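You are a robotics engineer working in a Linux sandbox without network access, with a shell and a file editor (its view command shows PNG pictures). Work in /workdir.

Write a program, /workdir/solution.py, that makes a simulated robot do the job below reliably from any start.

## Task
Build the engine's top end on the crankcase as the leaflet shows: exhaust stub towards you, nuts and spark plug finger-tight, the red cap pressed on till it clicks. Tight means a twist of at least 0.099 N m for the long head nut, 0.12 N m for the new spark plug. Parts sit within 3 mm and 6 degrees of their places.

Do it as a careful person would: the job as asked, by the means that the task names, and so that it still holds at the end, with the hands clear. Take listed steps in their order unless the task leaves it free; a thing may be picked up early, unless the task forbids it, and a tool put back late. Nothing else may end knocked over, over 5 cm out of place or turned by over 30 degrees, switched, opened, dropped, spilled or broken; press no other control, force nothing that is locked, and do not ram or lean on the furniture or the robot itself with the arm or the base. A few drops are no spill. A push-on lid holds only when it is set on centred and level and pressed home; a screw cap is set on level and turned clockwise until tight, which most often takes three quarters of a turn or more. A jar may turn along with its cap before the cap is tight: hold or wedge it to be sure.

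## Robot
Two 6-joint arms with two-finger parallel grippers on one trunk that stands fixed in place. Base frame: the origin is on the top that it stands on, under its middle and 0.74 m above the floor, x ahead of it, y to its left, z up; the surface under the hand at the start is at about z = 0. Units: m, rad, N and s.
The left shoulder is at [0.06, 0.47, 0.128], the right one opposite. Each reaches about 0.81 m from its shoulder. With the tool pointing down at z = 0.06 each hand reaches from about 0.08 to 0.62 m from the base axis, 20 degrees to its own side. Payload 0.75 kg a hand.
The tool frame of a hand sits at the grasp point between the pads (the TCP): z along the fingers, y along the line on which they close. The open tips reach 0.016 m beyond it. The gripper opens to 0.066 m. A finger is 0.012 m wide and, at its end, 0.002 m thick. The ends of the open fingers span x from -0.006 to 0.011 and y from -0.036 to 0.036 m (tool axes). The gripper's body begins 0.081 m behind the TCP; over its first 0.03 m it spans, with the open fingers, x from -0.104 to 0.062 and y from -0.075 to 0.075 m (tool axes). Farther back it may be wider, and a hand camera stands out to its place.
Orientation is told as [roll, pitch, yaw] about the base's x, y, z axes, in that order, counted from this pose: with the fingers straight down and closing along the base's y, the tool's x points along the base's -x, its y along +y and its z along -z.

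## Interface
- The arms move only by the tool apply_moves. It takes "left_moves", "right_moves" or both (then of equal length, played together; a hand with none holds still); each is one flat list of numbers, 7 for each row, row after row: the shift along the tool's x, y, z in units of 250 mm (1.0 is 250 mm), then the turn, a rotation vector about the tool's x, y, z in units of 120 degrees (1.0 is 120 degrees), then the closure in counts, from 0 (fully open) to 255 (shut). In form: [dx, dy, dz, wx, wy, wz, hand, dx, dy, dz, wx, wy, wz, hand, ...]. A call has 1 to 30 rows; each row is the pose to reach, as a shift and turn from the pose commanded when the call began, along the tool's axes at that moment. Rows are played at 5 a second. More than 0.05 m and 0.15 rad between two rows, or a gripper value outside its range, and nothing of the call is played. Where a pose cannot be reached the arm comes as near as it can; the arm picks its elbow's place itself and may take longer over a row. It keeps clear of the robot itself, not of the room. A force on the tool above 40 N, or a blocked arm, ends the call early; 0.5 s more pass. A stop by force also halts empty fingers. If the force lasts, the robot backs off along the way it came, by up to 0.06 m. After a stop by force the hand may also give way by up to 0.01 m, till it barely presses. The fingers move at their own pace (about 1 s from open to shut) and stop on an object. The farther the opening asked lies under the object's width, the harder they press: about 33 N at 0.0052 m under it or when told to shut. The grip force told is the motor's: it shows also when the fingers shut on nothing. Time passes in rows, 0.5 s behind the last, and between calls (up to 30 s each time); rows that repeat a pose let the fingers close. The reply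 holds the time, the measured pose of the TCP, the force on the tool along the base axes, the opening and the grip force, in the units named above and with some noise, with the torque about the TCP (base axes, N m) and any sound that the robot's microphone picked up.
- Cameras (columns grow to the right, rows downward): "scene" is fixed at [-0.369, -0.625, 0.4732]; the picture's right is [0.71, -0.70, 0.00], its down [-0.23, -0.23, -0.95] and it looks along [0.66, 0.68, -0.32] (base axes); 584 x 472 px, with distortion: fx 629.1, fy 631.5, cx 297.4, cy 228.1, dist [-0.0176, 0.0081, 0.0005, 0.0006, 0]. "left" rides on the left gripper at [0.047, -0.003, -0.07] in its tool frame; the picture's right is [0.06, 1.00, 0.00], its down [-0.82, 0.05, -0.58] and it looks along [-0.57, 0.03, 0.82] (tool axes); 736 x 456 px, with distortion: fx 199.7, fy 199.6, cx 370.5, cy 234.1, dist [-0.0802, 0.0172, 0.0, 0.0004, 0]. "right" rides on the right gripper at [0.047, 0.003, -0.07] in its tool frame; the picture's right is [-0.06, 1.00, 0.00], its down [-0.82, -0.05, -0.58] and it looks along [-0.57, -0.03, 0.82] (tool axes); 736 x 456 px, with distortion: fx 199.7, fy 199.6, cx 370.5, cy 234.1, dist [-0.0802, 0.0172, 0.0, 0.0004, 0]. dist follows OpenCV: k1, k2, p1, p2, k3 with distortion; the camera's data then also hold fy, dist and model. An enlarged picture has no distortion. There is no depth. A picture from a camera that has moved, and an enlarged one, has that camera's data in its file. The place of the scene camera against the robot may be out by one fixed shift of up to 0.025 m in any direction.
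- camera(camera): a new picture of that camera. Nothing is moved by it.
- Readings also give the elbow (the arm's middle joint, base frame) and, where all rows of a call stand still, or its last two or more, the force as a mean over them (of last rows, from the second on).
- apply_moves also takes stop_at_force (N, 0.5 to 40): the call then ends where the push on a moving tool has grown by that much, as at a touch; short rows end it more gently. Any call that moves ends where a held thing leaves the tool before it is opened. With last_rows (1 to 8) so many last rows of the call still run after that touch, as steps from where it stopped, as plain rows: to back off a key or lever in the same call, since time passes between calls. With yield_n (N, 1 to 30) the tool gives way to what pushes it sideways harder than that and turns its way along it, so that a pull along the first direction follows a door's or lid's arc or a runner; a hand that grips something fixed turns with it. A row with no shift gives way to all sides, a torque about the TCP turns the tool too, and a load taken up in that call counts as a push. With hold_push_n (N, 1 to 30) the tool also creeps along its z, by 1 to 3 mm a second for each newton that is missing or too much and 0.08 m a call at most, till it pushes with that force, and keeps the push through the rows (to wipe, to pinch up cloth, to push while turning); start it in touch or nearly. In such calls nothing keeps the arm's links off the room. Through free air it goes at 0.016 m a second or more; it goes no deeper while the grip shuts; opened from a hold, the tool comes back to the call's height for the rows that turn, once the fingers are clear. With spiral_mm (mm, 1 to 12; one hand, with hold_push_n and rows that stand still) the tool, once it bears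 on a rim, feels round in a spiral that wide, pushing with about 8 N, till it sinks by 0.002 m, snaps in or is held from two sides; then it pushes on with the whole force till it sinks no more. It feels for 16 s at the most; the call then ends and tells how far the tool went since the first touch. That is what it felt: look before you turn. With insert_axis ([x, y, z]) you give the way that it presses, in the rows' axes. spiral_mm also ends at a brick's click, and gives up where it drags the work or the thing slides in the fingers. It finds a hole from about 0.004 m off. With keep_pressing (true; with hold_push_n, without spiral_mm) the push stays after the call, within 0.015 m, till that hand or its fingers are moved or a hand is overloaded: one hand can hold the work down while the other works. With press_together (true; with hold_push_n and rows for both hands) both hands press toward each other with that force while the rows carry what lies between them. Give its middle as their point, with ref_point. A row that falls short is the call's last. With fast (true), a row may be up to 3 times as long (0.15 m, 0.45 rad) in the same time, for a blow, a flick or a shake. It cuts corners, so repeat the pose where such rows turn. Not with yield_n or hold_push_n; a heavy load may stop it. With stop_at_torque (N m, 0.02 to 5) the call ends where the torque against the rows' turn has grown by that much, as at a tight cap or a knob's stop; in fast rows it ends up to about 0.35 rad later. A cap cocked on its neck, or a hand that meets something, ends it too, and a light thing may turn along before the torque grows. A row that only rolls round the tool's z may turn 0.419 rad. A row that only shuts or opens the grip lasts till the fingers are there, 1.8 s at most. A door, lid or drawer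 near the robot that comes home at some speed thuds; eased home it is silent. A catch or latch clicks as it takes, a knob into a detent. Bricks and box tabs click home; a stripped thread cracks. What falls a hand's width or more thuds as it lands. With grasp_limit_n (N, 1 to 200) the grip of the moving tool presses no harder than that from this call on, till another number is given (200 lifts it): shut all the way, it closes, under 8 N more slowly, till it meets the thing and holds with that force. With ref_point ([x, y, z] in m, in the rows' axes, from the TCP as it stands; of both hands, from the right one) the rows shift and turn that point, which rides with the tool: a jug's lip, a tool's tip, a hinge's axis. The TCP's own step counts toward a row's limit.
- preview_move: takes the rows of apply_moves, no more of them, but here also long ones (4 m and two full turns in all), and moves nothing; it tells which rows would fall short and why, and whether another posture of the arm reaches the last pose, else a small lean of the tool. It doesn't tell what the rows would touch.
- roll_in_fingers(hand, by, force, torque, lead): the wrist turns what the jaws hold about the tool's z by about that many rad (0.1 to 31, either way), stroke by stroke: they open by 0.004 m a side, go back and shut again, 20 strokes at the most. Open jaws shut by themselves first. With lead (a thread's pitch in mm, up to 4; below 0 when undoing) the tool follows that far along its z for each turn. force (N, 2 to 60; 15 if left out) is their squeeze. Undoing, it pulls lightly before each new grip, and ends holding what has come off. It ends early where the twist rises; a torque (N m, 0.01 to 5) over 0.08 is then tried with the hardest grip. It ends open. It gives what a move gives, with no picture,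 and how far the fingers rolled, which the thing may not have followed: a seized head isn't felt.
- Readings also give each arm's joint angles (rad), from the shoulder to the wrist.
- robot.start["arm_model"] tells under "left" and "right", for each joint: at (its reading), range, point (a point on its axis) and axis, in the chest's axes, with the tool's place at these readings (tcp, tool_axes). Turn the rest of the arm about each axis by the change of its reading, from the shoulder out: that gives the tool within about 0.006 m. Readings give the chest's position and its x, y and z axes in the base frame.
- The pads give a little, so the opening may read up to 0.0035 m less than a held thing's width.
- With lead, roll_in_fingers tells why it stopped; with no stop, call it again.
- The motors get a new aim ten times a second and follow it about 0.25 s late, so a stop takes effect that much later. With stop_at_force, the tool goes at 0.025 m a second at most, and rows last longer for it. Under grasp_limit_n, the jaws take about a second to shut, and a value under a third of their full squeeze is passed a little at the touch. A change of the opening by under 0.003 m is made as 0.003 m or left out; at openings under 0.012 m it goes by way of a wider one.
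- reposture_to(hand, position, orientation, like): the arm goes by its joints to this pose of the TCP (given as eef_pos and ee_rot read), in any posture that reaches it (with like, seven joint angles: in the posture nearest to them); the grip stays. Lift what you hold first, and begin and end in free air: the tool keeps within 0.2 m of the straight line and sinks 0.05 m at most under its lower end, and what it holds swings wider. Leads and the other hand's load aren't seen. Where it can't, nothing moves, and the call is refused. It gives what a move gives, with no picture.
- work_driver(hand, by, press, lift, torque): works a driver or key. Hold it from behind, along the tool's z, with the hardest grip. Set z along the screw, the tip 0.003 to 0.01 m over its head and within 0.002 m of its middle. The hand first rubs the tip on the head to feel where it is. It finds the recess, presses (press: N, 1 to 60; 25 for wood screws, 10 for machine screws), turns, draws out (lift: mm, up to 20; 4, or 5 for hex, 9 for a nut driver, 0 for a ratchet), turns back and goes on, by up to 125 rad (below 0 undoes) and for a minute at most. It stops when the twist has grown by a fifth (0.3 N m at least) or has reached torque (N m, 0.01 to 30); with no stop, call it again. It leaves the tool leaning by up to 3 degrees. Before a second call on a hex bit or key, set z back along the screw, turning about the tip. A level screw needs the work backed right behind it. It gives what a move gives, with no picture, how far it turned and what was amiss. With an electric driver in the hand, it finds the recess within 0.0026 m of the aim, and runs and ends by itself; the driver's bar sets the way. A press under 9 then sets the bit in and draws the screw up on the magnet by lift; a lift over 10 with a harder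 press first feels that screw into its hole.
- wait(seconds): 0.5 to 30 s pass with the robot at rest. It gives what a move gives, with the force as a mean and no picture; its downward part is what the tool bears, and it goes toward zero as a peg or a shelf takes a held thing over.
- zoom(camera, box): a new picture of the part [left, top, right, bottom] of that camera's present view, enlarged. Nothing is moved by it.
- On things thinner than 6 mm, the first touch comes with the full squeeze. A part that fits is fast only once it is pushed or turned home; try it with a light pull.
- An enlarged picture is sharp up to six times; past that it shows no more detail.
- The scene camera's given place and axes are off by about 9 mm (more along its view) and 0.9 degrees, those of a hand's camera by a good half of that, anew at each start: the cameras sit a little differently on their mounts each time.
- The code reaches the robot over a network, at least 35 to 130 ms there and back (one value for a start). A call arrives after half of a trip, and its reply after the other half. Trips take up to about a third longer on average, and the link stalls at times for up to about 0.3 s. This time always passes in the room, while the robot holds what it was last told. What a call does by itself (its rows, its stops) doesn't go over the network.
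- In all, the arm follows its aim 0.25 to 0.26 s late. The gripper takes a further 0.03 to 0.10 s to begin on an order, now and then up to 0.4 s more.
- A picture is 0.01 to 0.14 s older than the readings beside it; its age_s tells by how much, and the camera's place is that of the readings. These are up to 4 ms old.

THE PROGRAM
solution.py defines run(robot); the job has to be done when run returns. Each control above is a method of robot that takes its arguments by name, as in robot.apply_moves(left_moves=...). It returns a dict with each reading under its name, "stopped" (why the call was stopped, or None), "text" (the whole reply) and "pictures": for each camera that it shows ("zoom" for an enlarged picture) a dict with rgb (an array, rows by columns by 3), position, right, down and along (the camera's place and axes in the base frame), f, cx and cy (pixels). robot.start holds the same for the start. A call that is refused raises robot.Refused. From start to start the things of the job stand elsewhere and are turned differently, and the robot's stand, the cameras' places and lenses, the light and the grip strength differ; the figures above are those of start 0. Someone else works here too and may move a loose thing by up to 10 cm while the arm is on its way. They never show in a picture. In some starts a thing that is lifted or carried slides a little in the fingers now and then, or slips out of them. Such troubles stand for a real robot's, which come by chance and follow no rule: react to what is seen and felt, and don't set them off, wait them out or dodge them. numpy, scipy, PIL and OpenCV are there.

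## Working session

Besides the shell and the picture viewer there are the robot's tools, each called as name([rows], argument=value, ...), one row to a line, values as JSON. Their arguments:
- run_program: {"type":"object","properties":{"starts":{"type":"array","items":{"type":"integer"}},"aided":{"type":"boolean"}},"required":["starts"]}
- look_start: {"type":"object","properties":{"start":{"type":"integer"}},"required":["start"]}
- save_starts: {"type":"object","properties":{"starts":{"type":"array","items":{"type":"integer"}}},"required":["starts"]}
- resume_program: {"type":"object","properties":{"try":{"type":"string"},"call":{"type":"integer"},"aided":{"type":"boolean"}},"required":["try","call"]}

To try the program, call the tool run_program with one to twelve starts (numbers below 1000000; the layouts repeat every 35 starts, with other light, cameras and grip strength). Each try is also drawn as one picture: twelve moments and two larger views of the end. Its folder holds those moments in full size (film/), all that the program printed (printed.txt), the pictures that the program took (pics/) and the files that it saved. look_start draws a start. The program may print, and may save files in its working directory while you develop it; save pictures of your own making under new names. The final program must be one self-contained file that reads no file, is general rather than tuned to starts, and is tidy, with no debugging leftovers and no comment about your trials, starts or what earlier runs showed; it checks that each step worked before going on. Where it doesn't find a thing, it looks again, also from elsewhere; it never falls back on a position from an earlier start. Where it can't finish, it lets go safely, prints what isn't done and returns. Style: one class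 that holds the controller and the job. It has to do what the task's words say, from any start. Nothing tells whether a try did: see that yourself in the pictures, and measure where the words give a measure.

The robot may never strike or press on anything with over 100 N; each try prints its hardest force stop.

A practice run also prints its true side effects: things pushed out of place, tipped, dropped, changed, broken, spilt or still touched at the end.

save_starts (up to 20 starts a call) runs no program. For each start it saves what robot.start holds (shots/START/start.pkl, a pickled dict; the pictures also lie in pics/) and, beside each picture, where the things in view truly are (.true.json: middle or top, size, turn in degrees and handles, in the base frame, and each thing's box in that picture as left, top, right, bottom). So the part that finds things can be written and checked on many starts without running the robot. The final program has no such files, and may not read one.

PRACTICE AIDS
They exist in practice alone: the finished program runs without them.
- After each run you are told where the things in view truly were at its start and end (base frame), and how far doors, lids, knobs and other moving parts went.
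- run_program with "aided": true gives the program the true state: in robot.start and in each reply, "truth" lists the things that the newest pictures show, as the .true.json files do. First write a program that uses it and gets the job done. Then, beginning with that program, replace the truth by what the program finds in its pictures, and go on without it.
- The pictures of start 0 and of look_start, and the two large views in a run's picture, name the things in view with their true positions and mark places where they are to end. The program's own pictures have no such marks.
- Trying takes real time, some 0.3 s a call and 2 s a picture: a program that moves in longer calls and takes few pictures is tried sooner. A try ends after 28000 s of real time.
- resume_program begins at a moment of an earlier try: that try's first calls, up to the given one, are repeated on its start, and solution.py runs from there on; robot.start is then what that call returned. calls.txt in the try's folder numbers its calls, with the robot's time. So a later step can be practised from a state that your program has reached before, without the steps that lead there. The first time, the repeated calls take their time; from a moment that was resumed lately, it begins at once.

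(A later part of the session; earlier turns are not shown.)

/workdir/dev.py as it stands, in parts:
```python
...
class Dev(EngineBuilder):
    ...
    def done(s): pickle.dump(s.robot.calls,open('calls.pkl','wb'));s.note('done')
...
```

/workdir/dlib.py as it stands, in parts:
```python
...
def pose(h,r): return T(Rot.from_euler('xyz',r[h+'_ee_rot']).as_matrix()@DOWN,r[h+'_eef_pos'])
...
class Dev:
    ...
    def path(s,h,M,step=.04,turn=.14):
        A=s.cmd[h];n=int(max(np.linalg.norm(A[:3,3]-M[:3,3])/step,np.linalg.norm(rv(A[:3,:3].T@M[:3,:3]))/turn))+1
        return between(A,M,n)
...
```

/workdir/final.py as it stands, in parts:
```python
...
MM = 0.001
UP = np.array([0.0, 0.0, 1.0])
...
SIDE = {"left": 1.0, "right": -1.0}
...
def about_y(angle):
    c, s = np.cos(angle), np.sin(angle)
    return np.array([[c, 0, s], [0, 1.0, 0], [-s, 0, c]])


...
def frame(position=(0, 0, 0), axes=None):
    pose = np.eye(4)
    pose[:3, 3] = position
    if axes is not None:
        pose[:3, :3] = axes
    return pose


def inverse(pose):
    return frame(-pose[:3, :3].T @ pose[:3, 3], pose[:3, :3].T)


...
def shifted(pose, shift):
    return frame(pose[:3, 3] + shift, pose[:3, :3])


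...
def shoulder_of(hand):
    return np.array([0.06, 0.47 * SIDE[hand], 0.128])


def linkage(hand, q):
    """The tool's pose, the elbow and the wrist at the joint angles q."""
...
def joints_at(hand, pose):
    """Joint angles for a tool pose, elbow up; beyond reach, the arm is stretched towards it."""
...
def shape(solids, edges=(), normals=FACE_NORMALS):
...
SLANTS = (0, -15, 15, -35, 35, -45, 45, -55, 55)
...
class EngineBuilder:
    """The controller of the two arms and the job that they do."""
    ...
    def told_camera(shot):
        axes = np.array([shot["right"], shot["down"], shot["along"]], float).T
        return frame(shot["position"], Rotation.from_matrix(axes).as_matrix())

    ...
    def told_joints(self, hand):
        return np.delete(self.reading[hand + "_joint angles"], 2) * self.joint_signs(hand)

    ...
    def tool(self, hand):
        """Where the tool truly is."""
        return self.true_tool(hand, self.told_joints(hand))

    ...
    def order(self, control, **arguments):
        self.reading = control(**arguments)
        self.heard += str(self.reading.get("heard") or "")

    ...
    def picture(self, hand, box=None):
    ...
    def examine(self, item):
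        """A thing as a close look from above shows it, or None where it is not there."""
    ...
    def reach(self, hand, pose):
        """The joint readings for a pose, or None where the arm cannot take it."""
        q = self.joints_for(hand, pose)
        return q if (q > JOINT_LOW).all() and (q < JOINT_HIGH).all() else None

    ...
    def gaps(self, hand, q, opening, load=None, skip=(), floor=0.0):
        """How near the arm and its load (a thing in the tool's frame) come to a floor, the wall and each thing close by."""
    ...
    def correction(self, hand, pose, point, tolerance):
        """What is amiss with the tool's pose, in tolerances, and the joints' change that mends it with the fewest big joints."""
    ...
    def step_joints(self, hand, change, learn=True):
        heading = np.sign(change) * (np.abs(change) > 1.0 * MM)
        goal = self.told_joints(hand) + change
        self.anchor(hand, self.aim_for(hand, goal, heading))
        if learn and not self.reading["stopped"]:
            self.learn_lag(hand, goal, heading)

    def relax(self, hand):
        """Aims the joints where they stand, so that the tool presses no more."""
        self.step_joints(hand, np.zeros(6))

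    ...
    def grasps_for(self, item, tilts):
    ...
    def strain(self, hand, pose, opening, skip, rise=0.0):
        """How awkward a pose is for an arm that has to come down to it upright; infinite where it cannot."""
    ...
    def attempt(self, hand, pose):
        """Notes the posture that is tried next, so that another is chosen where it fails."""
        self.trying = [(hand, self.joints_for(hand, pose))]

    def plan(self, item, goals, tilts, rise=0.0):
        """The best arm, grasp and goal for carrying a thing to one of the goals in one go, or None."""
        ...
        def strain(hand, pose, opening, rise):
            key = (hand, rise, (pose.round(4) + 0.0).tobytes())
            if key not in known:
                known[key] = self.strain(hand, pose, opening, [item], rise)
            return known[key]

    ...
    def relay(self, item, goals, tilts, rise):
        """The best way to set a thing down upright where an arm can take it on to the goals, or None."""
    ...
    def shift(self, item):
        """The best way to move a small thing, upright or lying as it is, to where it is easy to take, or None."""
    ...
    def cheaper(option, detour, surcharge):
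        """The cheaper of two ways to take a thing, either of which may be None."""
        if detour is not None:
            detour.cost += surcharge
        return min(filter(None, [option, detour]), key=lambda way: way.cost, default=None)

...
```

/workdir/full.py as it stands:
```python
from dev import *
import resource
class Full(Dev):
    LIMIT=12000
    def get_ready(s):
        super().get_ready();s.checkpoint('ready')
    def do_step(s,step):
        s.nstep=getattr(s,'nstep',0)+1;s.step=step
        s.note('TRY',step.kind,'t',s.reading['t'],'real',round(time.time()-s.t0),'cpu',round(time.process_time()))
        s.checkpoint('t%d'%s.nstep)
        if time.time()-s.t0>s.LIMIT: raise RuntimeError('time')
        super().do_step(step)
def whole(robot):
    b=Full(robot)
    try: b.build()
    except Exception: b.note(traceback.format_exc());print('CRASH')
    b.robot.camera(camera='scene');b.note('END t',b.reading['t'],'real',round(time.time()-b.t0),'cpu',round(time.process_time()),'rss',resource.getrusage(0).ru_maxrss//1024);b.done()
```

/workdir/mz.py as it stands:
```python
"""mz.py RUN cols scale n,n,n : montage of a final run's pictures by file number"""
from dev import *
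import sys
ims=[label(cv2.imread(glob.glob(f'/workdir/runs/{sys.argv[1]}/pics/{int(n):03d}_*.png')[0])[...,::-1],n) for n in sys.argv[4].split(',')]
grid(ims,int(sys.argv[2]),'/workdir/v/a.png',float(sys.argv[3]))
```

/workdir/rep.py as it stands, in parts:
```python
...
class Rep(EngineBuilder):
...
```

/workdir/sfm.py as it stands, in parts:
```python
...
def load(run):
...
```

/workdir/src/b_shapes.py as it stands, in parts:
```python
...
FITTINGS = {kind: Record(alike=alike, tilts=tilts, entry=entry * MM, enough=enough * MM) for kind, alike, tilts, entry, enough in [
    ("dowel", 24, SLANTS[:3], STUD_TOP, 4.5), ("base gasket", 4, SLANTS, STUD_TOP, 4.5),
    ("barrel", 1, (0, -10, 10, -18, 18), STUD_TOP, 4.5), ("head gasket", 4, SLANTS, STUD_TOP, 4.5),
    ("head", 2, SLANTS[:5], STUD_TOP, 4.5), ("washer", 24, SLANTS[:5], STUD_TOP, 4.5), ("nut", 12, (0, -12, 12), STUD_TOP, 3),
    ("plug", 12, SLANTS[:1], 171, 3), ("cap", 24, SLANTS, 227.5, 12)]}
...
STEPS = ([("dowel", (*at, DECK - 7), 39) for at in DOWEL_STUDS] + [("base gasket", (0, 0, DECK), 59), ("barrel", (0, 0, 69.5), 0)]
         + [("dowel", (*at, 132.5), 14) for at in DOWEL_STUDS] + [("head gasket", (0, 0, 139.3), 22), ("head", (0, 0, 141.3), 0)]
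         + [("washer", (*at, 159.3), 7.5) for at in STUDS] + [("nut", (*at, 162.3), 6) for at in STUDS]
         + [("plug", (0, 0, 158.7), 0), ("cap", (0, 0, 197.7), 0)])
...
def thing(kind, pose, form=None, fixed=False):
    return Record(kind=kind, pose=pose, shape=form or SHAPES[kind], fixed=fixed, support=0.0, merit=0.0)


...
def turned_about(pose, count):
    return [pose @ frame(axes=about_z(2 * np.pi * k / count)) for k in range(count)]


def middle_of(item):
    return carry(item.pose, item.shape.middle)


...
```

View /workdir/runs/051_start574/film.png

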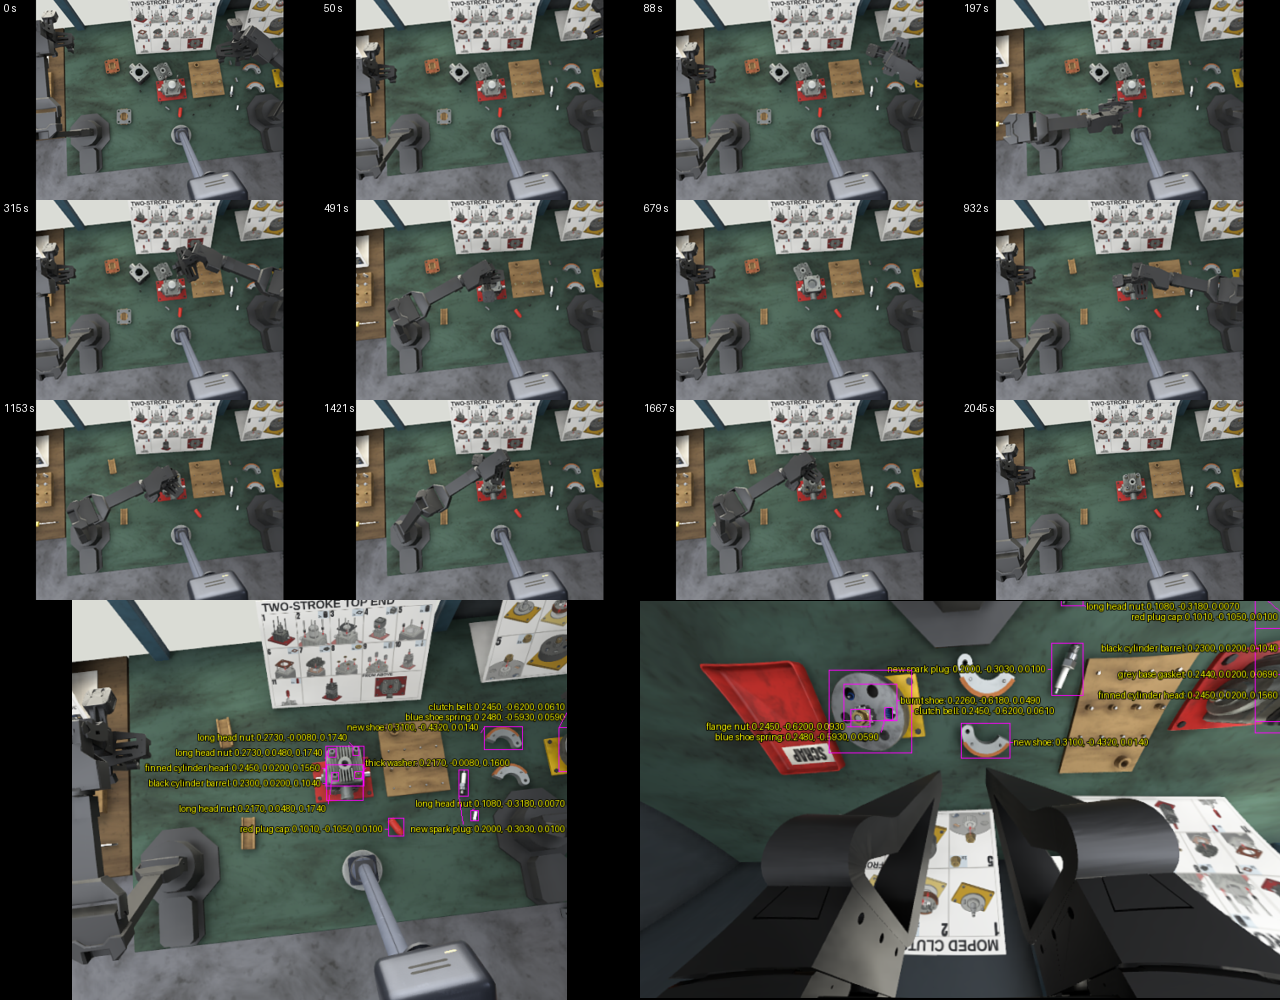

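```bash
cd /workdir && python mz.py 051_start574 4 0.4 1204,1207,1209,1223,1226,1228,1245,1247,1262,1264,1281,1283,1298,1300,1330,1332 && python - <<'EOF'
from dev import *
import json
st=pickle.load(open('/workdir/runs/036_start214/state_ready.pkl','rb'));m=st['arms']['right'].mount
for n in (1204,1207,1209,1223,1226,1228,1245,1247,1262,1264,1281,1283,1298,1300,1313,1315,1330,1332):
    j=json.load(open(f'runs/051_start574/pics/{n}_zoom.json'));T=EngineBuilder.told_camera(j)@inverse(m)
    q=joints_at('right',T);w=linkage('right',q)[2]-shoulder_of('right')
    print(n,T[:3,3].round(3),q.round(2),'wrist out',np.hypot(*w[:2]).round(3),w[2].round(3))
EOF
```

```text
1204 [ 0.093 -0.33   0.226] [ 0.87 -0.28  2.11  0.39  2.09  0.53] wrist out 0.266 0.227
1207 [ 0.099 -0.307  0.105] [ 1.82 -0.19  2.38 -0.4   1.53 -0.94] wrist out 0.248 0.132
1209 [ 0.096 -0.308  0.032] [ 1.83  0.02  2.47 -0.42  1.25 -0.8 ] wrist out 0.247 0.059
1223 [ 0.134 -0.319  0.23 ] [ 1.9  -0.44  2.24 -0.68  1.92 -0.9 ] wrist out 0.219 0.228
1226 [ 0.098 -0.305  0.126] [ 1.99 -0.08  2.35 -0.54  1.7   2.35] wrist out 0.264 0.111
1228 [ 0.101 -0.305  0.03 ] [ 1.97  0.22  2.43 -0.55  1.37  2.54] wrist out 0.265 0.015
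1245 [ 0.096 -0.304  0.11 ] [ 1.91 -0.12  2.36 -0.46  1.59 -0.85] wrist out 0.259 0.119
1247 [ 0.096 -0.305  0.028] [ 1.91  0.12  2.46 -0.48  1.29 -0.69] wrist out 0.256 0.038
1262 [ 0.099 -0.304  0.124] [ 1.99 -0.07  2.35 -0.54  1.7   2.36] wrist out 0.266 0.108
1264 [ 0.1   -0.305  0.028] [ 1.98  0.23  2.43 -0.55  1.37  2.54] wrist out 0.265 0.013
1281 [ 0.095 -0.305  0.108] [ 1.92 -0.12  2.37 -0.46  1.59 -0.85] wrist out 0.258 0.117
1283 [ 0.097 -0.306  0.029] [ 1.91  0.11  2.46 -0.48  1.29 -0.69] wrist out 0.256 0.039
1298 [ 0.096 -0.305  0.109] [ 1.92 -0.13  2.37 -0.46  1.59 -0.84] wrist out 0.257 0.119
1300 [ 0.096 -0.306  0.029] [ 1.91  0.12  2.45 -0.48  1.29 -0.69] wrist out 0.256 0.039
1313 [ 0.098 -0.306  0.125] [ 1.99 -0.08  2.35 -0.54  1.71  2.36] wrist out 0.265 0.109
1315 [ 0.101 -0.305  0.028] [ 1.97  0.23  2.43 -0.55  1.37  2.54] wrist out 0.265 0.013
1330 [ 0.099 -0.305  0.126] [ 1.99 -0.08  2.35 -0.54  1.7   2.35] wrist out 0.266 0.11
1332 [ 0.099 -0.304  0.028] [ 1.98  0.23  2.43 -0.55  1.37  2.54] wrist out 0.265 0.013
```

View /workdir/v/a.png

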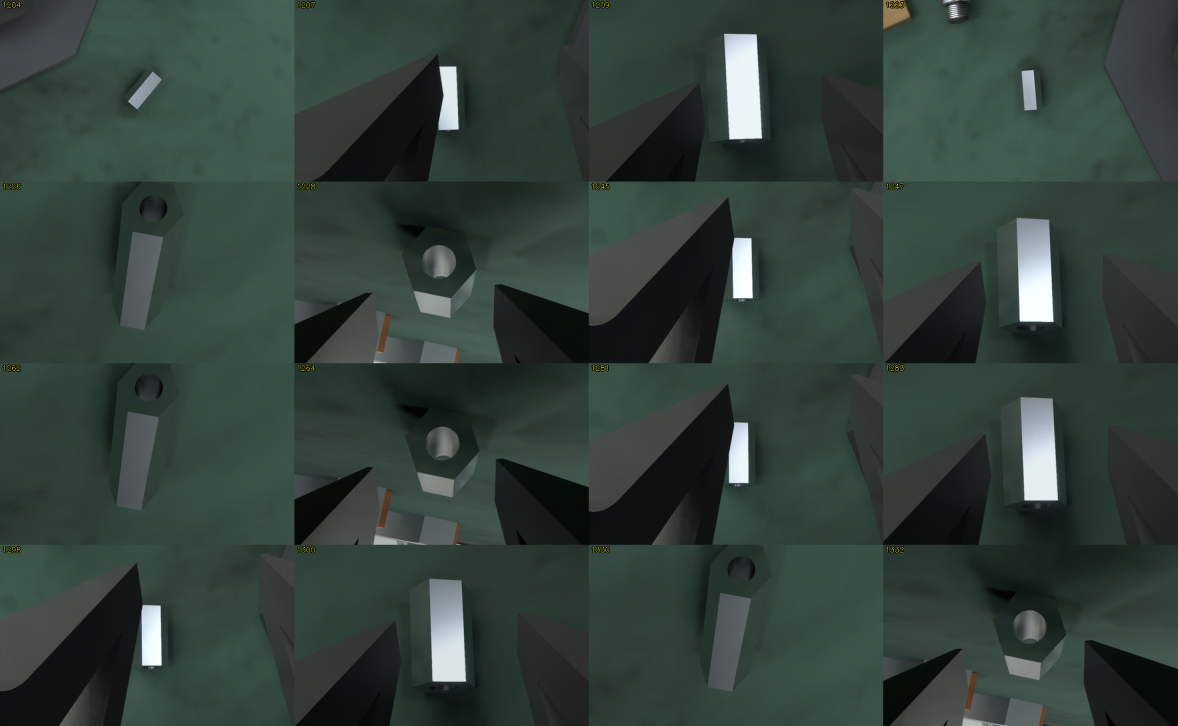

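```bash
cd /workdir && cat res.py; cat > an102.py <<'EOF'
from rep import *
b=Rep('051_start574')
for h,a in b.arms.items(): print(h,(a.errors*1e3).round(1))
for t in b.things: print(t.kind,middle_of(t).round(4),round(getattr(t,'support',0),2))
EOF
time python an102.py; grep -n "FINGER_BALLS =\|BODY_BALLS =" -A4 src/b_shapes.py; grep -n '"arm base"' -A2 src/b_shapes.py; grep -n "^RODS\|^SLANTS" -A2 src/b_shapes.py
```

```text
from full import *
def resume(robot,state,order,check=(),cls=Full):
    """order: step indices to do; check: steps whose part is believed to be on"""
    b=cls(robot,state);b.troubles=(RuntimeError,ValueError,cv2.error,robot.Refused);b.wall=[carry(t.pose,t.shape.points)[:,0].max()-.02 for t in b.things if t.kind=='leaflet'][0]
    b.note('resumed',[(h,(b.told_joints(h)-joints_at(h,b.arms[h].aim)).round(3)) for h in SIDE])
    try:
        for h in SIDE: b.relax(h)
        for k in order:
            kind,seat,clear=STEPS[k];step=Record(kind=kind,seat=np.array(seat)*MM,clear=clear*MM,part=None,nudges=0,torque=0.,done=False)
            if k in check: step.part=min((t for t in b.things if t.fixed and t.kind==kind),key=lambda t:np.linalg.norm(t.pose[:3,3]-carry(b.engine.pose,step.seat)))
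            b.note('==== STEP',k,kind);b.persist(b.do_step,step)
    except Exception: b.note(traceback.format_exc());print('CRASH')
    b.robot.camera(camera='scene');b.note('END t',b.reading['t']);b.done()
left [ -1.6  -0.9  10.5   9.8 -17.   23.1   3.7  -2.  -11.3  -3.9   2.1   2.3   2.   -0.8  -1.9  -0.    0.4   0.9   1.5  -2.9]
right [-7.3  5.1 -1.9 31.  -4.3 -3.8  1.3 -0.4 -6.6  0.8 -6.4 -0.3 -0.3 -0.6 -0.5  0.  -0.4 -0.   1.8 -2.6]
mast [0.   0.   0.45] 0.0
arm base [0.06   0.47   0.0925] 0.0
arm base [ 0.06   -0.47    0.0925] 0.0
leaflet [ 0.558 -0.022  0.13 ] 0.0
crankcase [0.2464 0.0209 0.0862] 0.0
board [ 0.2889 -0.177   0.013 ] 0.66
barrel [0.3558 0.1892 0.0352] 0.4
head [0.3528 0.0549 0.015 ] 0.49
head gasket [0.4148 0.3306 0.0158] 0.57
holder [0.414  0.3306 0.0075] 0.72
base gasket [0.1294 0.2861 0.0158] 0.66
holder [0.1286 0.2862 0.0075] 0.7
foreign [ 0.2205 -0.414   0.015 ] 0.0
foreign [ 0.3125 -0.434   0.015 ] 0.0
foreign [ 0.5275 -0.45    0.1   ] 0.0
cap [ 0.1173 -0.0109  0.0101] 0.6
plug [ 0.1997 -0.3024  0.0117] 0.49
washer [ 0.2588 -0.1111  0.0203] 0.79
washer [ 0.2591 -0.243   0.0207] 0.75
washer [ 0.2589 -0.1551  0.0203] 0.63
washer [ 0.2589 -0.1992  0.0204] 0.62
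nut [ 0.1093 -0.3169  0.0066] 0.58
nut [ 0.261  -0.34    0.0066] 0.57
nut [0.1484 0.0545 0.0067] 0.48
nut [ 0.3621 -0.3253  0.0065] 0.48
dowel [ 0.0985 -0.0795  0.0078] 0.52
dowel [0.1812 0.0872 0.005 ] 0.6
dowel [ 0.1386 -0.175   0.0082] 0.49
dowel [0.2571 0.1884 0.0079] 0.42
204:FINGER_BALLS, BODY_BALLS = hand_balls()
205-
206-
207-def thing(kind, pose, form=None, fixed=False):
208-    return Record(kind=kind, pose=pose, shape=form or SHAPES[kind], fixed=fixed, support=0.0, merit=0.0)
111:    "arm base": shape([prism(circle(114), 0, 150), prism(circle(95), 150, 185)]),
112-    "holder": shape([prism(oblong(41, 18), 0, 6)] + [prism(oblong(41, 3, 0, 0, y), 6, 15) for y in (-15, 15)],
113-                    [rim(oblong(41, 3, 0, 0, y), 15) for y in (-15, 15)]),
155:RODS = {"dowel": (10, 12, 10), "washer": (1.5, 13.5, 16), "nut": (17.5, 10, 13), "plug": (42, 10, 11), "cap": (25, 9, 20)}
156-HEXAGONS = {"nut": RODS["nut"], "plug": (26.5, 11, 21)}
157:SLANTS = (0, -15, 15, -35, 35, -45, 45, -55, 55)
158:SLANTS_LYING = [sign * tilt for tilt in (35, 55, 75, 90, 105, 125, 145) for sign in (1, -1)]
159-# How each part goes on: its turns that are alike, the fingers' slants on it, the height at which it meets the engine,
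160-# and how far below that it surely is on.
real	0m42.219s
user	0m41.597s
sys	0m0.568s
```

```bash
cd /workdir && cat > probe574.py <<'EOF'
from full import *
from rep import Rep
def probe(robot):
    print(robot.start['text'][:1500])
    r=Rep('051_start574')
    b=Full(robot)
    for h in SIDE:
        b.arms[h].errors=r.arms[h].errors;b.arms[h].bench_tint=r.arms[h].bench_tint
    return b,r
EOF
cat > solution.py <<'EOF'
import sys
sys.path.insert(0, '/workdir')
from full import *
from rep import Rep
def run(robot):
    print({k:v for k,v in robot.start.items() if k.startswith('right') or k=='stopped'})
    r=Rep('051_start574')
    d={k:v for k,v in r.__dict__.items() if k not in('run','files','verbose','robot','logf','t0','npic','tag')};d['n']=1222
    pickle.dump(d,open('st.pkl','wb'))
    b=Full(robot,'st.pkl');h='right';a=b.arms[h];a.lag=a.lag*0;a.closure=255*(1-.026/.066)
    def tell(w):
        T=b.tool(h);print(w,b.reading['stopped'],'F',b.reading[h+'_ft_force'],'M',b.reading[h+'_wrist_torque'],'q',b.told_joints(h).round(3),'tcp',T[:3,3].round(4),'z',T[:3,2].round(2),'floor gap',b.gaps(h,b.told_joints(h),.026)[0].round(4))
    tell('start')
    b.robot.camera(camera='scene');b.picture(h)
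    b.order(b.robot.wait,seconds=1);tell('wait')
    b.relax(h);tell('relax')
    b.order(b.robot.wait,seconds=1);tell('wait')
    T=b.tool(h)
    for dz in (2,4,8,4,2,0,-1,-2):
        b.step_joints(h,b.correction(h,shifted(T,dz*MM*UP),[0,0,.01],np.array([.7,.7,.7,12,12,12])*MM)[1],False);tell('dz %d'%dz)
    b.robot.camera(camera='scene');b.done()
EOF
python -c "import solution"
```

```text
(no output)
```

resume_program(try="051_start574", call=1222)

```text
start 574: the program ran to its end; ended at 1946 s after 14 calls; force stops 13, the hardest at 42 N; side effects: none; picture: runs/052_start574/film.png
truly, at the start (base frame, m): grey base gasket middle [0.129, 0.285, 0.016], turned -94.0 degrees; copper head gasket middle [0.414, 0.33, 0.016], turned -85.0 degrees; black cylinder barrel middle [0.355, 0.189, 0.035], turned 128.0 degrees; finned cylinder head middle [0.352, 0.054, 0.015], turned -71.0 degrees; hollow dowel middle [0.098, -0.081, 0.007], turned 147.0 degrees; thick washer middle [0.258, -0.112, 0.021], turned -90.0 degrees; hollow dowel middle [0.256, 0.188, 0.007], turned 44.0 degrees; thick washer middle [0.258, -0.156, 0.021], turned -90.0 degrees; hollow dowel middle [0.18, 0.086, 0.005], turned 72.0 degrees; thick washer middle [0.258, -0.2, 0.021], turned -90.0 degrees; hollow dowel middle [0.137, -0.176, 0.007], turned -65.0 degrees; thick washer middle [0.258, -0.244, 0.021], turned -90.0 degrees; long head nut middle [0.26, -0.341, 0.007], turned 94.0 degrees; long head nut middle [0.147, 0.053, 0.007], turned 131.0 degrees; long head nut middle [0.361, -0.326, 0.007], turned -89.0 degrees; long head nut middle [0.108, -0.318, 0.007], turned 64.0 degrees
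truly, at the end (base frame, m): copper head gasket middle [0.246, 0.02, 0.14], turned 0.0 degrees; black cylinder barrel middle [0.23, 0.02, 0.104], turned -90.0 degrees; finned cylinder head middle [0.245, 0.02, 0.156], turned 90.0 degrees; thick washer middle [0.217, -0.008, 0.16], turned 45.0 degrees; hollow dowel middle [0.273, -0.008, 0.139], turned -31.0 degrees; long head nut middle [0.273, -0.008, 0.174], turned -50.0 degrees; long head nut middle [0.217, 0.048, 0.174], turned -17.0 degrees; long head nut middle [0.273, 0.048, 0.174], turned 171.0 degrees; long head nut middle [0.108, -0.318, 0.007], turned 64.0 degrees; new spark plug middle [0.2, -0.303, 0.01], turned -105.0 degrees; red plug cap middle [0.101, -0.105, 0.01], turned -60.0 degrees; new shoe middle [0.205, -0.432, 0.014], turned -90.0 degrees; wooden peg board middle [0.286, -0.18, 0.012], turned -90.0 degrees; new shoe middle [0.31, -0.432, 0.014], turned -90.0 degrees; blue shoe spring middle [0.248, -0.593, 0.059], turned 175.0 degrees; bowl screw middle [0.248, 0.686, 0.028], turned -90.0 degrees
_rot': [0.314, 0.763, 3.03], 'right_ft_force': [-8.0, 0.9, 38.2], 'right_wrist_torque': [-0.12, -0.42, -0.16], 'right_opening': 0.0238, 'right_finger_force': 0.0, 'right_joint angles': [1.916, 0.155, 0.0, 2.459, -0.497, 1.258, -0.651], 'right_elbow': [0.0239, -0.371, 0.415], "right joints allow a turn about the tool's z of": [3.665, -2.269]}
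start None F [-8.0, 0.9, 38.2] M [-0.12, -0.42, -0.16] q [ 1.916  0.155  2.459 -0.497  1.258 -0.651] tcp [ 0.094  -0.3085  0.0163] z [ 0.6  -0.4  -0.69] floor gap -0.0001
wait stopped (right hand): the force on the tool passed its limit at 40 N (the readings are from after the stop); the commanded pose is now the measured one F [-2.8, -2.0, 4.0] M [0.27, 0.17, 0.14] q [ 1.918  0.157  2.459 -0.497  1.26  -0.646] tcp [ 0.0939 -0.3089  0.0163] z [ 0.6  -0.41 -0.69] floor gap -0.0007
relax None F [2.3, -4.4, 3.8] M [0.14, 0.08, 0.1] q [ 1.92   0.157  2.459 -0.496  1.262 -0.644] tcp [ 0.0936 -0.3092  0.0165] z [ 0.6  -0.41 -0.69] floor gap -0.0007
wait None F [-1.9, 0.7, 2.7] M [-0.09, -0.18, 0.02] q [ 1.918  0.157  2.459 -0.496  1.262 -0.644] tcp [ 0.0939 -0.3093  0.0165] z [ 0.6  -0.41 -0.69] floor gap -0.0007
dz 2 None F [3.3, -6.3, -1.1] M [0.27, 0.19, 0.14] q [ 1.92   0.157  2.445 -0.492  1.276 -0.651] tcp [ 0.0922 -0.3062  0.0188] z [ 0.6  -0.41 -0.69] floor gap 0.0014
dz 4 None F [-4.7, 9.4, -8.8] M [0.13, 0.15, -0.08] q [ 1.916  0.148  2.459 -0.496  1.278 -0.651] tcp [ 0.0951 -0.3104  0.02  ] z [ 0.6  -0.41 -0.68] floor gap 0.0016
dz 8 None F [2.1, 0.1, -11.1] M [0.25, 0.17, 0.1] q [ 1.92   0.134  2.449 -0.489  1.292 -0.654] tcp [ 0.0927 -0.3078  0.024 ] z [ 0.6  -0.41 -0.69] floor gap 0.0067
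dz 4 None F [-3.5, 4.0, 2.1] M [-0.22, -0.17, -0.09] q [ 1.913  0.131  2.463 -0.494  1.265 -0.656] tcp [ 0.0943 -0.3089  0.0204] z [ 0.59 -0.4  -0.7 ] floor gap 0.0054
dz 2 None F [4.6, -8.8, 2.9] M [0.19, 0.21, 0.11] q [ 1.918  0.148  2.452 -0.494  1.269 -0.646] tcp [ 0.0929 -0.3068  0.0189] z [ 0.6  -0.4  -0.69] floor gap 0.0026
dz 0 None F [-6.4, 5.2, 11.0] M [-0.19, -0.12, -0.12] q [ 1.916  0.154  2.459 -0.497  1.257 -0.642] tcp [ 0.0939 -0.3083  0.0163] z [ 0.6  -0.4  -0.69] floor gap -0.0
dz -1 None F [-4.5, 8.2, 7.2] M [-0.11, -0.27, -0.16] q [ 1.92   0.155  2.461 -0.501  1.257 -0.641] tcp [ 0.0941 -0.3085  0.0163] z [ 0.6  -0.4  -0.69] floor gap -0.0006
dz -2 None F [0.6, -11.4, 18.9] M [0.36, 0.02, 0.16] q [ 1.918  0.162  2.454 -0.496  1.262 -0.634] tcp [ 0.0935 -0.3079  0.016 ] z [ 0.6  -0.41 -0.69] floor gap -0.0014
```

```bash
cd /workdir && sed -n 150,204p src/b_shapes.py && cat > an103.py <<'EOF'
from rep import *
b=Rep('051_start574');b.failed=[];b.trying=[]
nut=[t for t in b.things if t.kind=='nut' and abs(middle_of(t)[0]-.109)<.01][0]
b.things=[t for t in b.things if t is nut or t.kind not in('nut','dowel','washer','barrel','head','base gasket','head gasket')]
for kind,seat,_ in STEPS[:15]: b.things.append(thing(kind,b.engine.pose@frame(np.array(seat)*MM),fixed=True))
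kind,seat,clear=STEPS[15];f=FITTINGS['nut'];height=(seat[2]+clear)*MM
goals=turned_about(b.engine.pose@frame([seat[0]*MM,seat[1]*MM,height]),f.alike);rise=f.entry+3*MM-height
def tell(w,o):
    if o is None: return print(w,None)
    T=o.start@o.grasp.pose;q=b.reach(o.hand,T)
    print(w,o.hand,round(o.cost,1),'q',q.round(2),'z',T[:3,2].round(2),'x',T[:3,0].round(2),'tcp',T[:3,3].round(4),'gaps',(b.gaps(o.hand,q,o.grasp.opening,skip=[nut])*1e3).round(1))
if __name__=='__main__':
  print(nut.pose.round(2))
  for k in range(7):
    d=b.plan(nut,goals,f.tilts,rise);tell('direct',d)
    r=b.relay(nut,goals,f.tilts,rise);tell('relay',r)
    s=b.shift(nut);tell('shift',s)
    best=b.cheaper(b.cheaper(d,r,2),s,7);tell('  BEST',best)
    b.attempt(best.hand,best.start@best.grasp.pose);b.failed+=b.trying
EOF
time python an103.py
```

```text
         "dowel": 4}
# Rings on the things that are told from others by their colour.
COLOUR_RINGS = {"base gasket": prism(circle(27), 2, 2), "head gasket": prism(circle(27), 2, 2), "washer": prism(circle(6), 3, 3),
                "dowel": prism(circle(4.2), 4, 12)}
# Where the fingers take the round things: the height on the thing, how far beyond the TCP, and the width there.
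RODS = {"dowel": (10, 12, 10), "washer": (1.5, 13.5, 16), "nut": (17.5, 10, 13), "plug": (42, 10, 11), "cap": (25, 9, 20)}
HEXAGONS = {"nut": RODS["nut"], "plug": (26.5, 11, 21)}
SLANTS = (0, -15, 15, -35, 35, -45, 45, -55, 55)
SLANTS_LYING = [sign * tilt for tilt in (35, 55, 75, 90, 105, 125, 145) for sign in (1, -1)]
# How each part goes on: its turns that are alike, the fingers' slants on it, the height at which it meets the engine,
# and how far below that it surely is on.
FITTINGS = {kind: Record(alike=alike, tilts=tilts, entry=entry * MM, enough=enough * MM) for kind, alike, tilts, entry, enough in [
    ("dowel", 24, SLANTS[:3], STUD_TOP, 4.5), ("base gasket", 4, SLANTS, STUD_TOP, 4.5),
    ("barrel", 1, (0, -10, 10, -18, 18), STUD_TOP, 4.5), ("head gasket", 4, SLANTS, STUD_TOP, 4.5),
    ("head", 2, SLANTS[:5], STUD_TOP, 4.5), ("washer", 24, SLANTS[:5], STUD_TOP, 4.5), ("nut", 12, (0, -12, 12), STUD_TOP, 3),
    ("plug", 12, SLANTS[:1], 171, 3), ("cap", 24, SLANTS, 227.5, 12)]}
# The opening and the forces with which the fingertips press a part home.
PRESSINGS = {"dowel": (6, (32, 32, 32)), "barrel": (56, (15, 28)), "head": (21, (15, 28)), "washer": (7, (6, 14)),
             "cap": (0, (22, 30, 38))}
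TORQUES = {"nut": 0.099, "plug": 0.12}
# The leaflet's steps: the part, its seat in the crankcase's frame, and how far above that the fingers leave it.
STEPS = ([("dowel", (*at, DECK - 7), 39) for at in DOWEL_STUDS] + [("base gasket", (0, 0, DECK), 59), ("barrel", (0, 0, 69.5), 0)]
         + [("dowel", (*at, 132.5), 14) for at in DOWEL_STUDS] + [("head gasket", (0, 0, 139.3), 22), ("head", (0, 0, 141.3), 0)]
         + [("washer", (*at, 159.3), 7.5) for at in STUDS] + [("nut", (*at, 162.3), 6) for at in STUDS]
         + [("plug", (0, 0, 158.7), 0), ("cap", (0, 0, 197.7), 0)])


def finger_section(back):
    """The least and the greatest x, and the y beyond the pad, of a finger so many millimetres behind its tip."""
    wedge = min(back, 60)
    return -0.5 - 0.49 * wedge, 7.5 + 0.38 * wedge, 0.1 * wedge, 2 + 0.46 * wedge


def finger_shape():
    corners = np.array([(x, y, 16 - back) for back in (0, 60, 90)
                        for x in finger_section(back)[:2] for y in finger_section(back)[2:]])
    normals = unit([(-1, 0, 0.49), (1, 0, 0.38), (0, -1, -0.1), (0, 1, 0.46), (0, 0, 1), (0, 0, -1), (1, 0, 0), (0, 1, 0)])
    return shape([corners], normals=normals)


def hand_balls():
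    """Balls (x, y, z, radius) that cover one finger, and the rest of the hand."""
    finger = []
    for back in (0, 4, 9, 15, 22, 30, 39, 49, 60, 72, 84):
        x0, x1, y0, y1 = finger_section(back)
        finger += [(x, y, 16 - back, 0.04 * back)
                   for x, y in polygon([(x0, y0), (x1, y0), (x1, y1), (x0, y1)], 4 + back / 8)]
    body = [(x, y, -86, 17) for x in (-10, 10) for y in range(-70, 71, 14)]
    body += [(x, y, z, 26) for x in (-100, -75) for y in (-12, 12) for z in (-116, -122)]
    body += [(48, 0, -82, 16), (32, 0, -88, 14), (-45, 0, -120, 22)] + [(0, 0, z, 48) for z in range(-130, -221, -30)]
    return np.array(finger) * MM, np.array(body) * MM


FINGER = finger_shape()
FINGER_BALLS, BODY_BALLS = hand_balls()
[[-0.34 -0.   -0.94  0.12]
 [-0.94  0.01  0.34 -0.32]
 [ 0.01  1.   -0.    0.01]
 [ 0.    0.    0.    1.  ]]
direct None
relay None
shift right 7.1 q [ 1.26 -0.15  2.55 -0.02  0.99  0.03] z [-0.08 -0.23 -0.97] x [-0.33 -0.91  0.25] tcp [ 0.1113 -0.3113  0.0175] gaps [  1.8 438.6 153.4  10.5  60.1  15. ]
  BEST right 14.1 q [ 1.26 -0.15  2.55 -0.02  0.99  0.03] z [-0.08 -0.23 -0.97] x [-0.33 -0.91  0.25] tcp [ 0.1113 -0.3113  0.0175] gaps [  1.8 438.6 153.4  10.5  60.1  15. ]
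direct None
relay None
shift right 11.1 q [ 1.26 -0.15  2.55 -0.02  0.99  0.03] z [-0.08 -0.23 -0.97] x [-0.33 -0.91  0.25] tcp [ 0.1113 -0.3113  0.0175] gaps [  1.8 438.6 153.4  10.5  60.1  15. ]
  BEST right 18.1 q [ 1.26 -0.15  2.55 -0.02  0.99  0.03] z [-0.08 -0.23 -0.97] x [-0.33 -0.91  0.25] tcp [ 0.1113 -0.3113  0.0175] gaps [  1.8 438.6 153.4  10.5  60.1  15. ]
direct None
relay None
shift right 15.1 q [ 1.26 -0.15  2.55 -0.02  0.99  0.03] z [-0.08 -0.23 -0.97] x [-0.33 -0.91  0.25] tcp [ 0.1113 -0.3113  0.0175] gaps [  1.8 438.6 153.4  10.5  60.1  15. ]
  BEST right 22.1 q [ 1.26 -0.15  2.55 -0.02  0.99  0.03] z [-0.08 -0.23 -0.97] x [-0.33 -0.91  0.25] tcp [ 0.1113 -0.3113  0.0175] gaps [  1.8 438.6 153.4  10.5  60.1  15. ]
direct None
relay None
shift right 19.1 q [ 1.26 -0.15  2.55 -0.02  0.99  0.03] z [-0.08 -0.23 -0.97] x [-0.33 -0.91  0.25] tcp [ 0.1113 -0.3113  0.0175] gaps [  1.8 438.6 153.4  10.5  60.1  15. ]
  BEST right 26.1 q [ 1.26 -0.15  2.55 -0.02  0.99  0.03] z [-0.08 -0.23 -0.97] x [-0.33 -0.91  0.25] tcp [ 0.1113 -0.3113  0.0175] gaps [  1.8 438.6 153.4  10.5  60.1  15. ]
direct None
relay None
shift right 23.1 q [ 1.26 -0.15  2.55 -0.02  0.99  0.03] z [-0.08 -0.23 -0.97] x [-0.33 -0.91  0.25] tcp [ 0.1113 -0.3113  0.0175] gaps [  1.8 438.6 153.4  10.5  60.1  15. ]
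  BEST right 30.1 q [ 1.26 -0.15  2.55 -0.02  0.99  0.03] z [-0.08 -0.23 -0.97] x [-0.33 -0.91  0.25] tcp [ 0.1113 -0.3113  0.0175] gaps [  1.8 438.6 153.4  10.5  60.1  15. ]
direct None
relay None
shift right 27.1 q [ 1.26 -0.15  2.55 -0.02  0.99  0.03] z [-0.08 -0.23 -0.97] x [-0.33 -0.91  0.25] tcp [ 0.1113 -0.3113  0.0175] gaps [  1.8 438.6 153.4  10.5  60.1  15. ]
  BEST right 34.1 q [ 1.26 -0.15  2.55 -0.02  0.99  0.03] z [-0.08 -0.23 -0.97] x [-0.33 -0.91  0.25] tcp [ 0.1113 -0.3113  0.0175] gaps [  1.8 438.6 153.4  10.5  60.1  15. ]
direct None
relay None
shift right 31.1 q [ 1.26 -0.15  2.55 -0.02  0.99  0.03] z [-0.08 -0.23 -0.97] x [-0.33 -0.91  0.25] tcp [ 0.1113 -0.3113  0.0175] gaps [  1.8 438.6 153.4  10.5  60.1  15. ]
  BEST right 38.1 q [ 1.26 -0.15  2.55 -0.02  0.99  0.03] z [-0.08 -0.23 -0.97] x [-0.33 -0.91  0.25] tcp [ 0.1113 -0.3113  0.0175] gaps [  1.8 438.6 153.4  10.5  60.1  15. ]
real	0m18.582s
user	0m18.429s
sys	0m0.052s
```

```bash
cd /workdir && cat > an104.py <<'EOF'
from an103 import *
idx={int(f.split('/')[-1].split('_')[0]):k for k,f in enumerate(b.files)}
p=b.pic(idx[1204],'right')
b.hover_over=lambda *a:'right';b.close_up=lambda *a:p
nut=b.examine(nut);print(nut.pose.round(4),nut.support)
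import an103;an103.nut=nut
for pose in (nut.pose,nut.pose@frame(nut.shape.middle*2,about_y(np.pi))):
  for g in b.grasps_for(thing('nut',pose),SLANTS):
    T=pose@g.pose;q=b.reach('right',T)
    if q is not None and T[2,2]<-.5 and q[0]>1.5 and abs(T[2,2])<.75: print(round(g.cost,1),round(b.strain('right',T,g.opening,[nut]),1),q.round(2),T[:3,2].round(2),T[2,3].round(4),(b.gaps('right',q,g.opening,skip=[nut])*1e3).round(1))
for k in range(4):
    r=b.relay(nut,goals,f.tilts,rise);tell('relay',r)
    s=b.shift(nut);tell('shift',s)
    best=b.cheaper(b.cheaper(None,r,2),s,7)
    b.attempt(best.hand,best.start@best.grasp.pose);b.failed+=b.trying
EOF
time python an104.py
```

```text
[[-0.3516 -0.0136 -0.9361  0.1212]
 [-0.9362  0.0098  0.3515 -0.3204]
 [ 0.0044  0.9999 -0.0162  0.0075]
 [ 0.      0.      0.      1.    ]] 0.5567205309300001
0.0 inf [ 2.08  0.26  2.5  -0.63  1.28 -0.25] [ 0.78 -0.29 -0.56] 0.0103 [-33.5 525.9 151.3  -4.6]
0.0 inf [ 2.07  0.24  2.5  -0.63  1.29  2.88] [ 0.78 -0.29 -0.56] 0.0153 [  0.1 526.5 153.2  -7.1]
0.0 inf [ 2.02  0.12  2.55 -0.6   1.18 -0.35] [ 0.67 -0.25 -0.7 ] 0.012 [ -5.2 526.  156.4 -11.8]
0.0 inf [ 2.    0.09  2.56 -0.61  1.19  2.78] [ 0.67 -0.25 -0.7 ] 0.0163 [ -0.2 525.7 157.6 -14.2]
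0.7 inf [ 2.08  0.26  2.49 -0.62  1.29 -0.26] [ 0.78 -0.29 -0.56] 0.0114 [-32.4 527.5 150.3  -3.3]
0.7 inf [ 2.08  0.24  2.5  -0.63  1.3   2.87] [ 0.78 -0.29 -0.56] 0.0164 [  1.2 528.  152.3  -5.9]
0.7 inf [ 2.02  0.11  2.55 -0.6   1.18 -0.35] [ 0.67 -0.25 -0.7 ] 0.0134 [ -3.8 527.3 155.5 -11. ]
0.7 inf [ 2.01  0.09  2.56 -0.61  1.19  2.78] [ 0.67 -0.25 -0.7 ] 0.0177 [  1.2 527.  157.4 -13.4]
1.0 inf [ 2.18  0.25  2.56 -0.71  1.24  0.06] [ 0.83 -0.16 -0.54] 0.0102 [-36.1 526.2 161.8 -13. ]
1.0 inf [ 2.14  0.09  2.64 -0.72  1.13 -0.01] [ 0.73 -0.09 -0.67] 0.0118 [ -8.6 526.1 169.8 -23.8]
1.7 inf [ 2.18  0.25  2.56 -0.7   1.25  0.06] [ 0.83 -0.16 -0.54] 0.0113 [-35.  527.8 161.1 -11.9]
1.7 inf [ 2.15  0.08  2.63 -0.71  1.14 -0.01] [ 0.73 -0.09 -0.67] 0.0132 [ -7.3 527.6 169.3 -22.9]
1.0 inf [ 2.    0.31  2.42 -0.56  1.34 -0.54] [ 0.73 -0.42 -0.54] 0.0102 [-36.1 526.  122.9   9. ]
1.0 inf [ 1.99  0.29  2.43 -0.57  1.35  2.59] [ 0.73 -0.42 -0.54] 0.015 [ -3.4 526.6 122.    8.1]
1.0 inf [ 1.92  0.19  2.46 -0.51  1.26 -0.64] [ 0.61 -0.42 -0.67] 0.0118 [ -8.6 526.2 117.6   4.8]
1.0 inf [ 1.9   0.17  2.46 -0.52  1.26  2.49] [ 0.61 -0.42 -0.67] 0.016 [ -3.7 511.6 117.    3.2]
1.7 inf [ 2.    0.31  2.42 -0.55  1.35 -0.54] [ 0.73 -0.42 -0.54] 0.0113 [-35.  527.5 122.4  10.2]
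1.7 inf [ 1.99  0.29  2.42 -0.56  1.36  2.59] [ 0.73 -0.42 -0.54] 0.0161 [ -2.3 528.1 121.5   9.2]
1.7 inf [ 1.92  0.19  2.45 -0.5   1.26 -0.64] [ 0.61 -0.42 -0.67] 0.0132 [ -7.3 527.4 117.2   5.9]
1.7 inf [ 1.9   0.17  2.46 -0.51  1.27  2.49] [ 0.61 -0.42 -0.67] 0.0174 [ -2.3 512.8 116.5   4.3]
relay right 38.3 q [ 1.82  0.07  2.49 -0.44  1.18 -0.77] z [ 0.48 -0.4  -0.78] x [ 0.81 -0.15  0.57] tcp [ 0.0967 -0.3091  0.0149] gaps [ -1.6 525.8 119.   -0.1]
shift right 6.7 q [ 1.27 -0.15  2.55 -0.03  0.99  0.06] z [-0.07 -0.24 -0.97] x [-0.34 -0.91  0.25] tcp [ 0.1119 -0.3106  0.0182] gaps [  2.2 439.  152.9  11.4  60.6  15.4]
relay right 38.3 q [ 1.82  0.07  2.49 -0.44  1.18 -0.77] z [ 0.48 -0.4  -0.78] x [ 0.81 -0.15  0.57] tcp [ 0.0967 -0.3091  0.0149] gaps [ -1.6 525.8 119.   -0.1]
shift right 10.7 q [ 1.27 -0.15  2.55 -0.03  0.99  0.06] z [-0.07 -0.24 -0.97] x [-0.34 -0.91  0.25] tcp [ 0.1119 -0.3106  0.0182] gaps [  2.2 439.  152.9  11.4  60.6  15.4]
relay right 38.3 q [ 1.82  0.07  2.49 -0.44  1.18 -0.77] z [ 0.48 -0.4  -0.78] x [ 0.81 -0.15  0.57] tcp [ 0.0967 -0.3091  0.0149] gaps [ -1.6 525.8 119.   -0.1]
shift right 14.7 q [ 1.27 -0.15  2.55 -0.03  0.99  0.06] z [-0.07 -0.24 -0.97] x [-0.34 -0.91  0.25] tcp [ 0.1119 -0.3106  0.0182] gaps [  2.2 439.  152.9  11.4  60.6  15.4]
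relay right 38.3 q [ 1.82  0.07  2.49 -0.44  1.18 -0.77] z [ 0.48 -0.4  -0.78] x [ 0.81 -0.15  0.57] tcp [ 0.0967 -0.3091  0.0149] gaps [ -1.6 525.8 119.   -0.1]
shift right 18.7 q [ 1.27 -0.15  2.55 -0.03  0.99  0.06] z [-0.07 -0.24 -0.97] x [-0.34 -0.91  0.25] tcp [ 0.1119 -0.3106  0.0182] gaps [  2.2 439.  152.9  11.4  60.6  15.4]
real	0m16.580s
user	0m16.366s
sys	0m0.085s
```

```bash
cd /workdir && grep -n "def is_askew" -A6 src/b_shapes.py; cat > an105.py <<'EOF'
from rep import *
import json
b=Rep('051_start574')
out=[]
for k,f in enumerate(b.files):
    j=json.load(open(f[:-3]+'json'))
    if abs(j['f']/b.arms['left'].lens['fx']-2)<.1 and j['position'][2]>.28 and k>29: out.append((k,f.split('/')[-1].split('_')[0],np.round(j['position'],2).tolist()))
print(out)
EOF
python an105.py
```

```text
215:def is_askew(item):
216-    """Whether a washer leans or stands on edge, or a large thing is tilted or lies on top of something."""
217-    if item.kind == "washer":
218-        return item.pose[2, 2] < 0.99
219-    return item.kind in LARGE and (item.pose[2, 2] < 0.9999 or item.pose[2, 3] > 0.02)
220-
221-
[]
```

```bash
cd /workdir && cat > an105.py <<'EOF'
import json,glob,numpy as np
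F=sorted([f for f in glob.glob('runs/051_start574/pics/*.png') if '/000_' not in f and 'scene' not in f],key=lambda f:int(f.split('/')[-1].split('_')[0]))
s=''
for k,f in enumerate(F):
    j=json.load(open(f[:-3]+'json'))
    s+='X' if j['position'][2]>.29 and j['along'][2]<-.9 else '.'
print(s)
EOF
python an105.py; cat > an106.py <<'EOF'
from an103 import *
import an103
idx={int(f.split('/')[-1].split('_')[0]):k for k,f in enumerate(b.files)}
b.hover_over=lambda *a:'right'
for n in (1204,1223,1242,1259,1278):
    p=b.pic(idx[n],'right');b.close_up=lambda *a:p
    nut=b.examine(nut);an103.nut=nut;print(n,middle_of(nut).round(4),nut.pose[:3,2].round(3),round(nut.support,2))
    tell('shift',b.shift(nut))
EOF
python an106.py
```

```text
..X..........X...X..........X.XXXXXXXXXXXXXXXXXXX....X..........X..........X........X....X........X..........X..XXXXXXXXXXXXXXXXXXXX...........X........X...XXX..X..........X..........X..........X..........X....X....X..................X....X..................X..X....X..................X..X..X..X..X..X..X..X..
1204 [ 0.11   -0.3162  0.0073] [-0.936  0.351 -0.016] 0.56
shift right 6.7 q [ 1.27 -0.15  2.55 -0.03  0.99  0.06] z [-0.07 -0.24 -0.97] x [-0.34 -0.91  0.25] tcp [ 0.1119 -0.3106  0.0182] gaps [  2.2 439.  152.9  11.4  60.6  15.4]
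1223 [ 0.1081 -0.3167  0.0079] [-0.937  0.349  0.023] 0.56
shift right 6.8 q [ 1.24 -0.16  2.55  0.    1.   -0.  ] z [-0.11 -0.22 -0.97] x [-0.33 -0.91  0.25] tcp [ 0.1104 -0.3113  0.0188] gaps [  2.7 437.5 155.4  10.1  61.1  15.6]
1242 [ 0.1083 -0.3166  0.0084] [-0.936  0.351  0.026] 0.59
shift right 6.6 q [ 1.23 -0.16  2.55  0.01  1.   -0.01] z [-0.11 -0.22 -0.97] x [-0.33 -0.91  0.25] tcp [ 0.1106 -0.3112  0.0193] gaps [  3.1 437.1 156.   10.1  61.6  15.9]
1259 [ 0.108  -0.3166  0.0088] [-0.937  0.349  0.026] 0.6
shift right 6.5 q [ 1.24 -0.16  2.55  0.01  1.   -0.01] z [-0.11 -0.22 -0.97] x [-0.33 -0.91  0.25] tcp [ 0.1103 -0.3112  0.0196] gaps [  3.5 437.4 155.6  10.1  61.9  16.1]
1278 [ 0.1084 -0.3165  0.0091] [-0.936  0.35   0.027] 0.6
shift right 6.4 q [ 1.23 -0.16  2.55  0.01  1.   -0.01] z [-0.11 -0.22 -0.97] x [-0.33 -0.91  0.25] tcp [ 0.1108 -0.3111  0.02  ] gaps [  3.8 436.9 156.   10.3  62.3  16.2]
```

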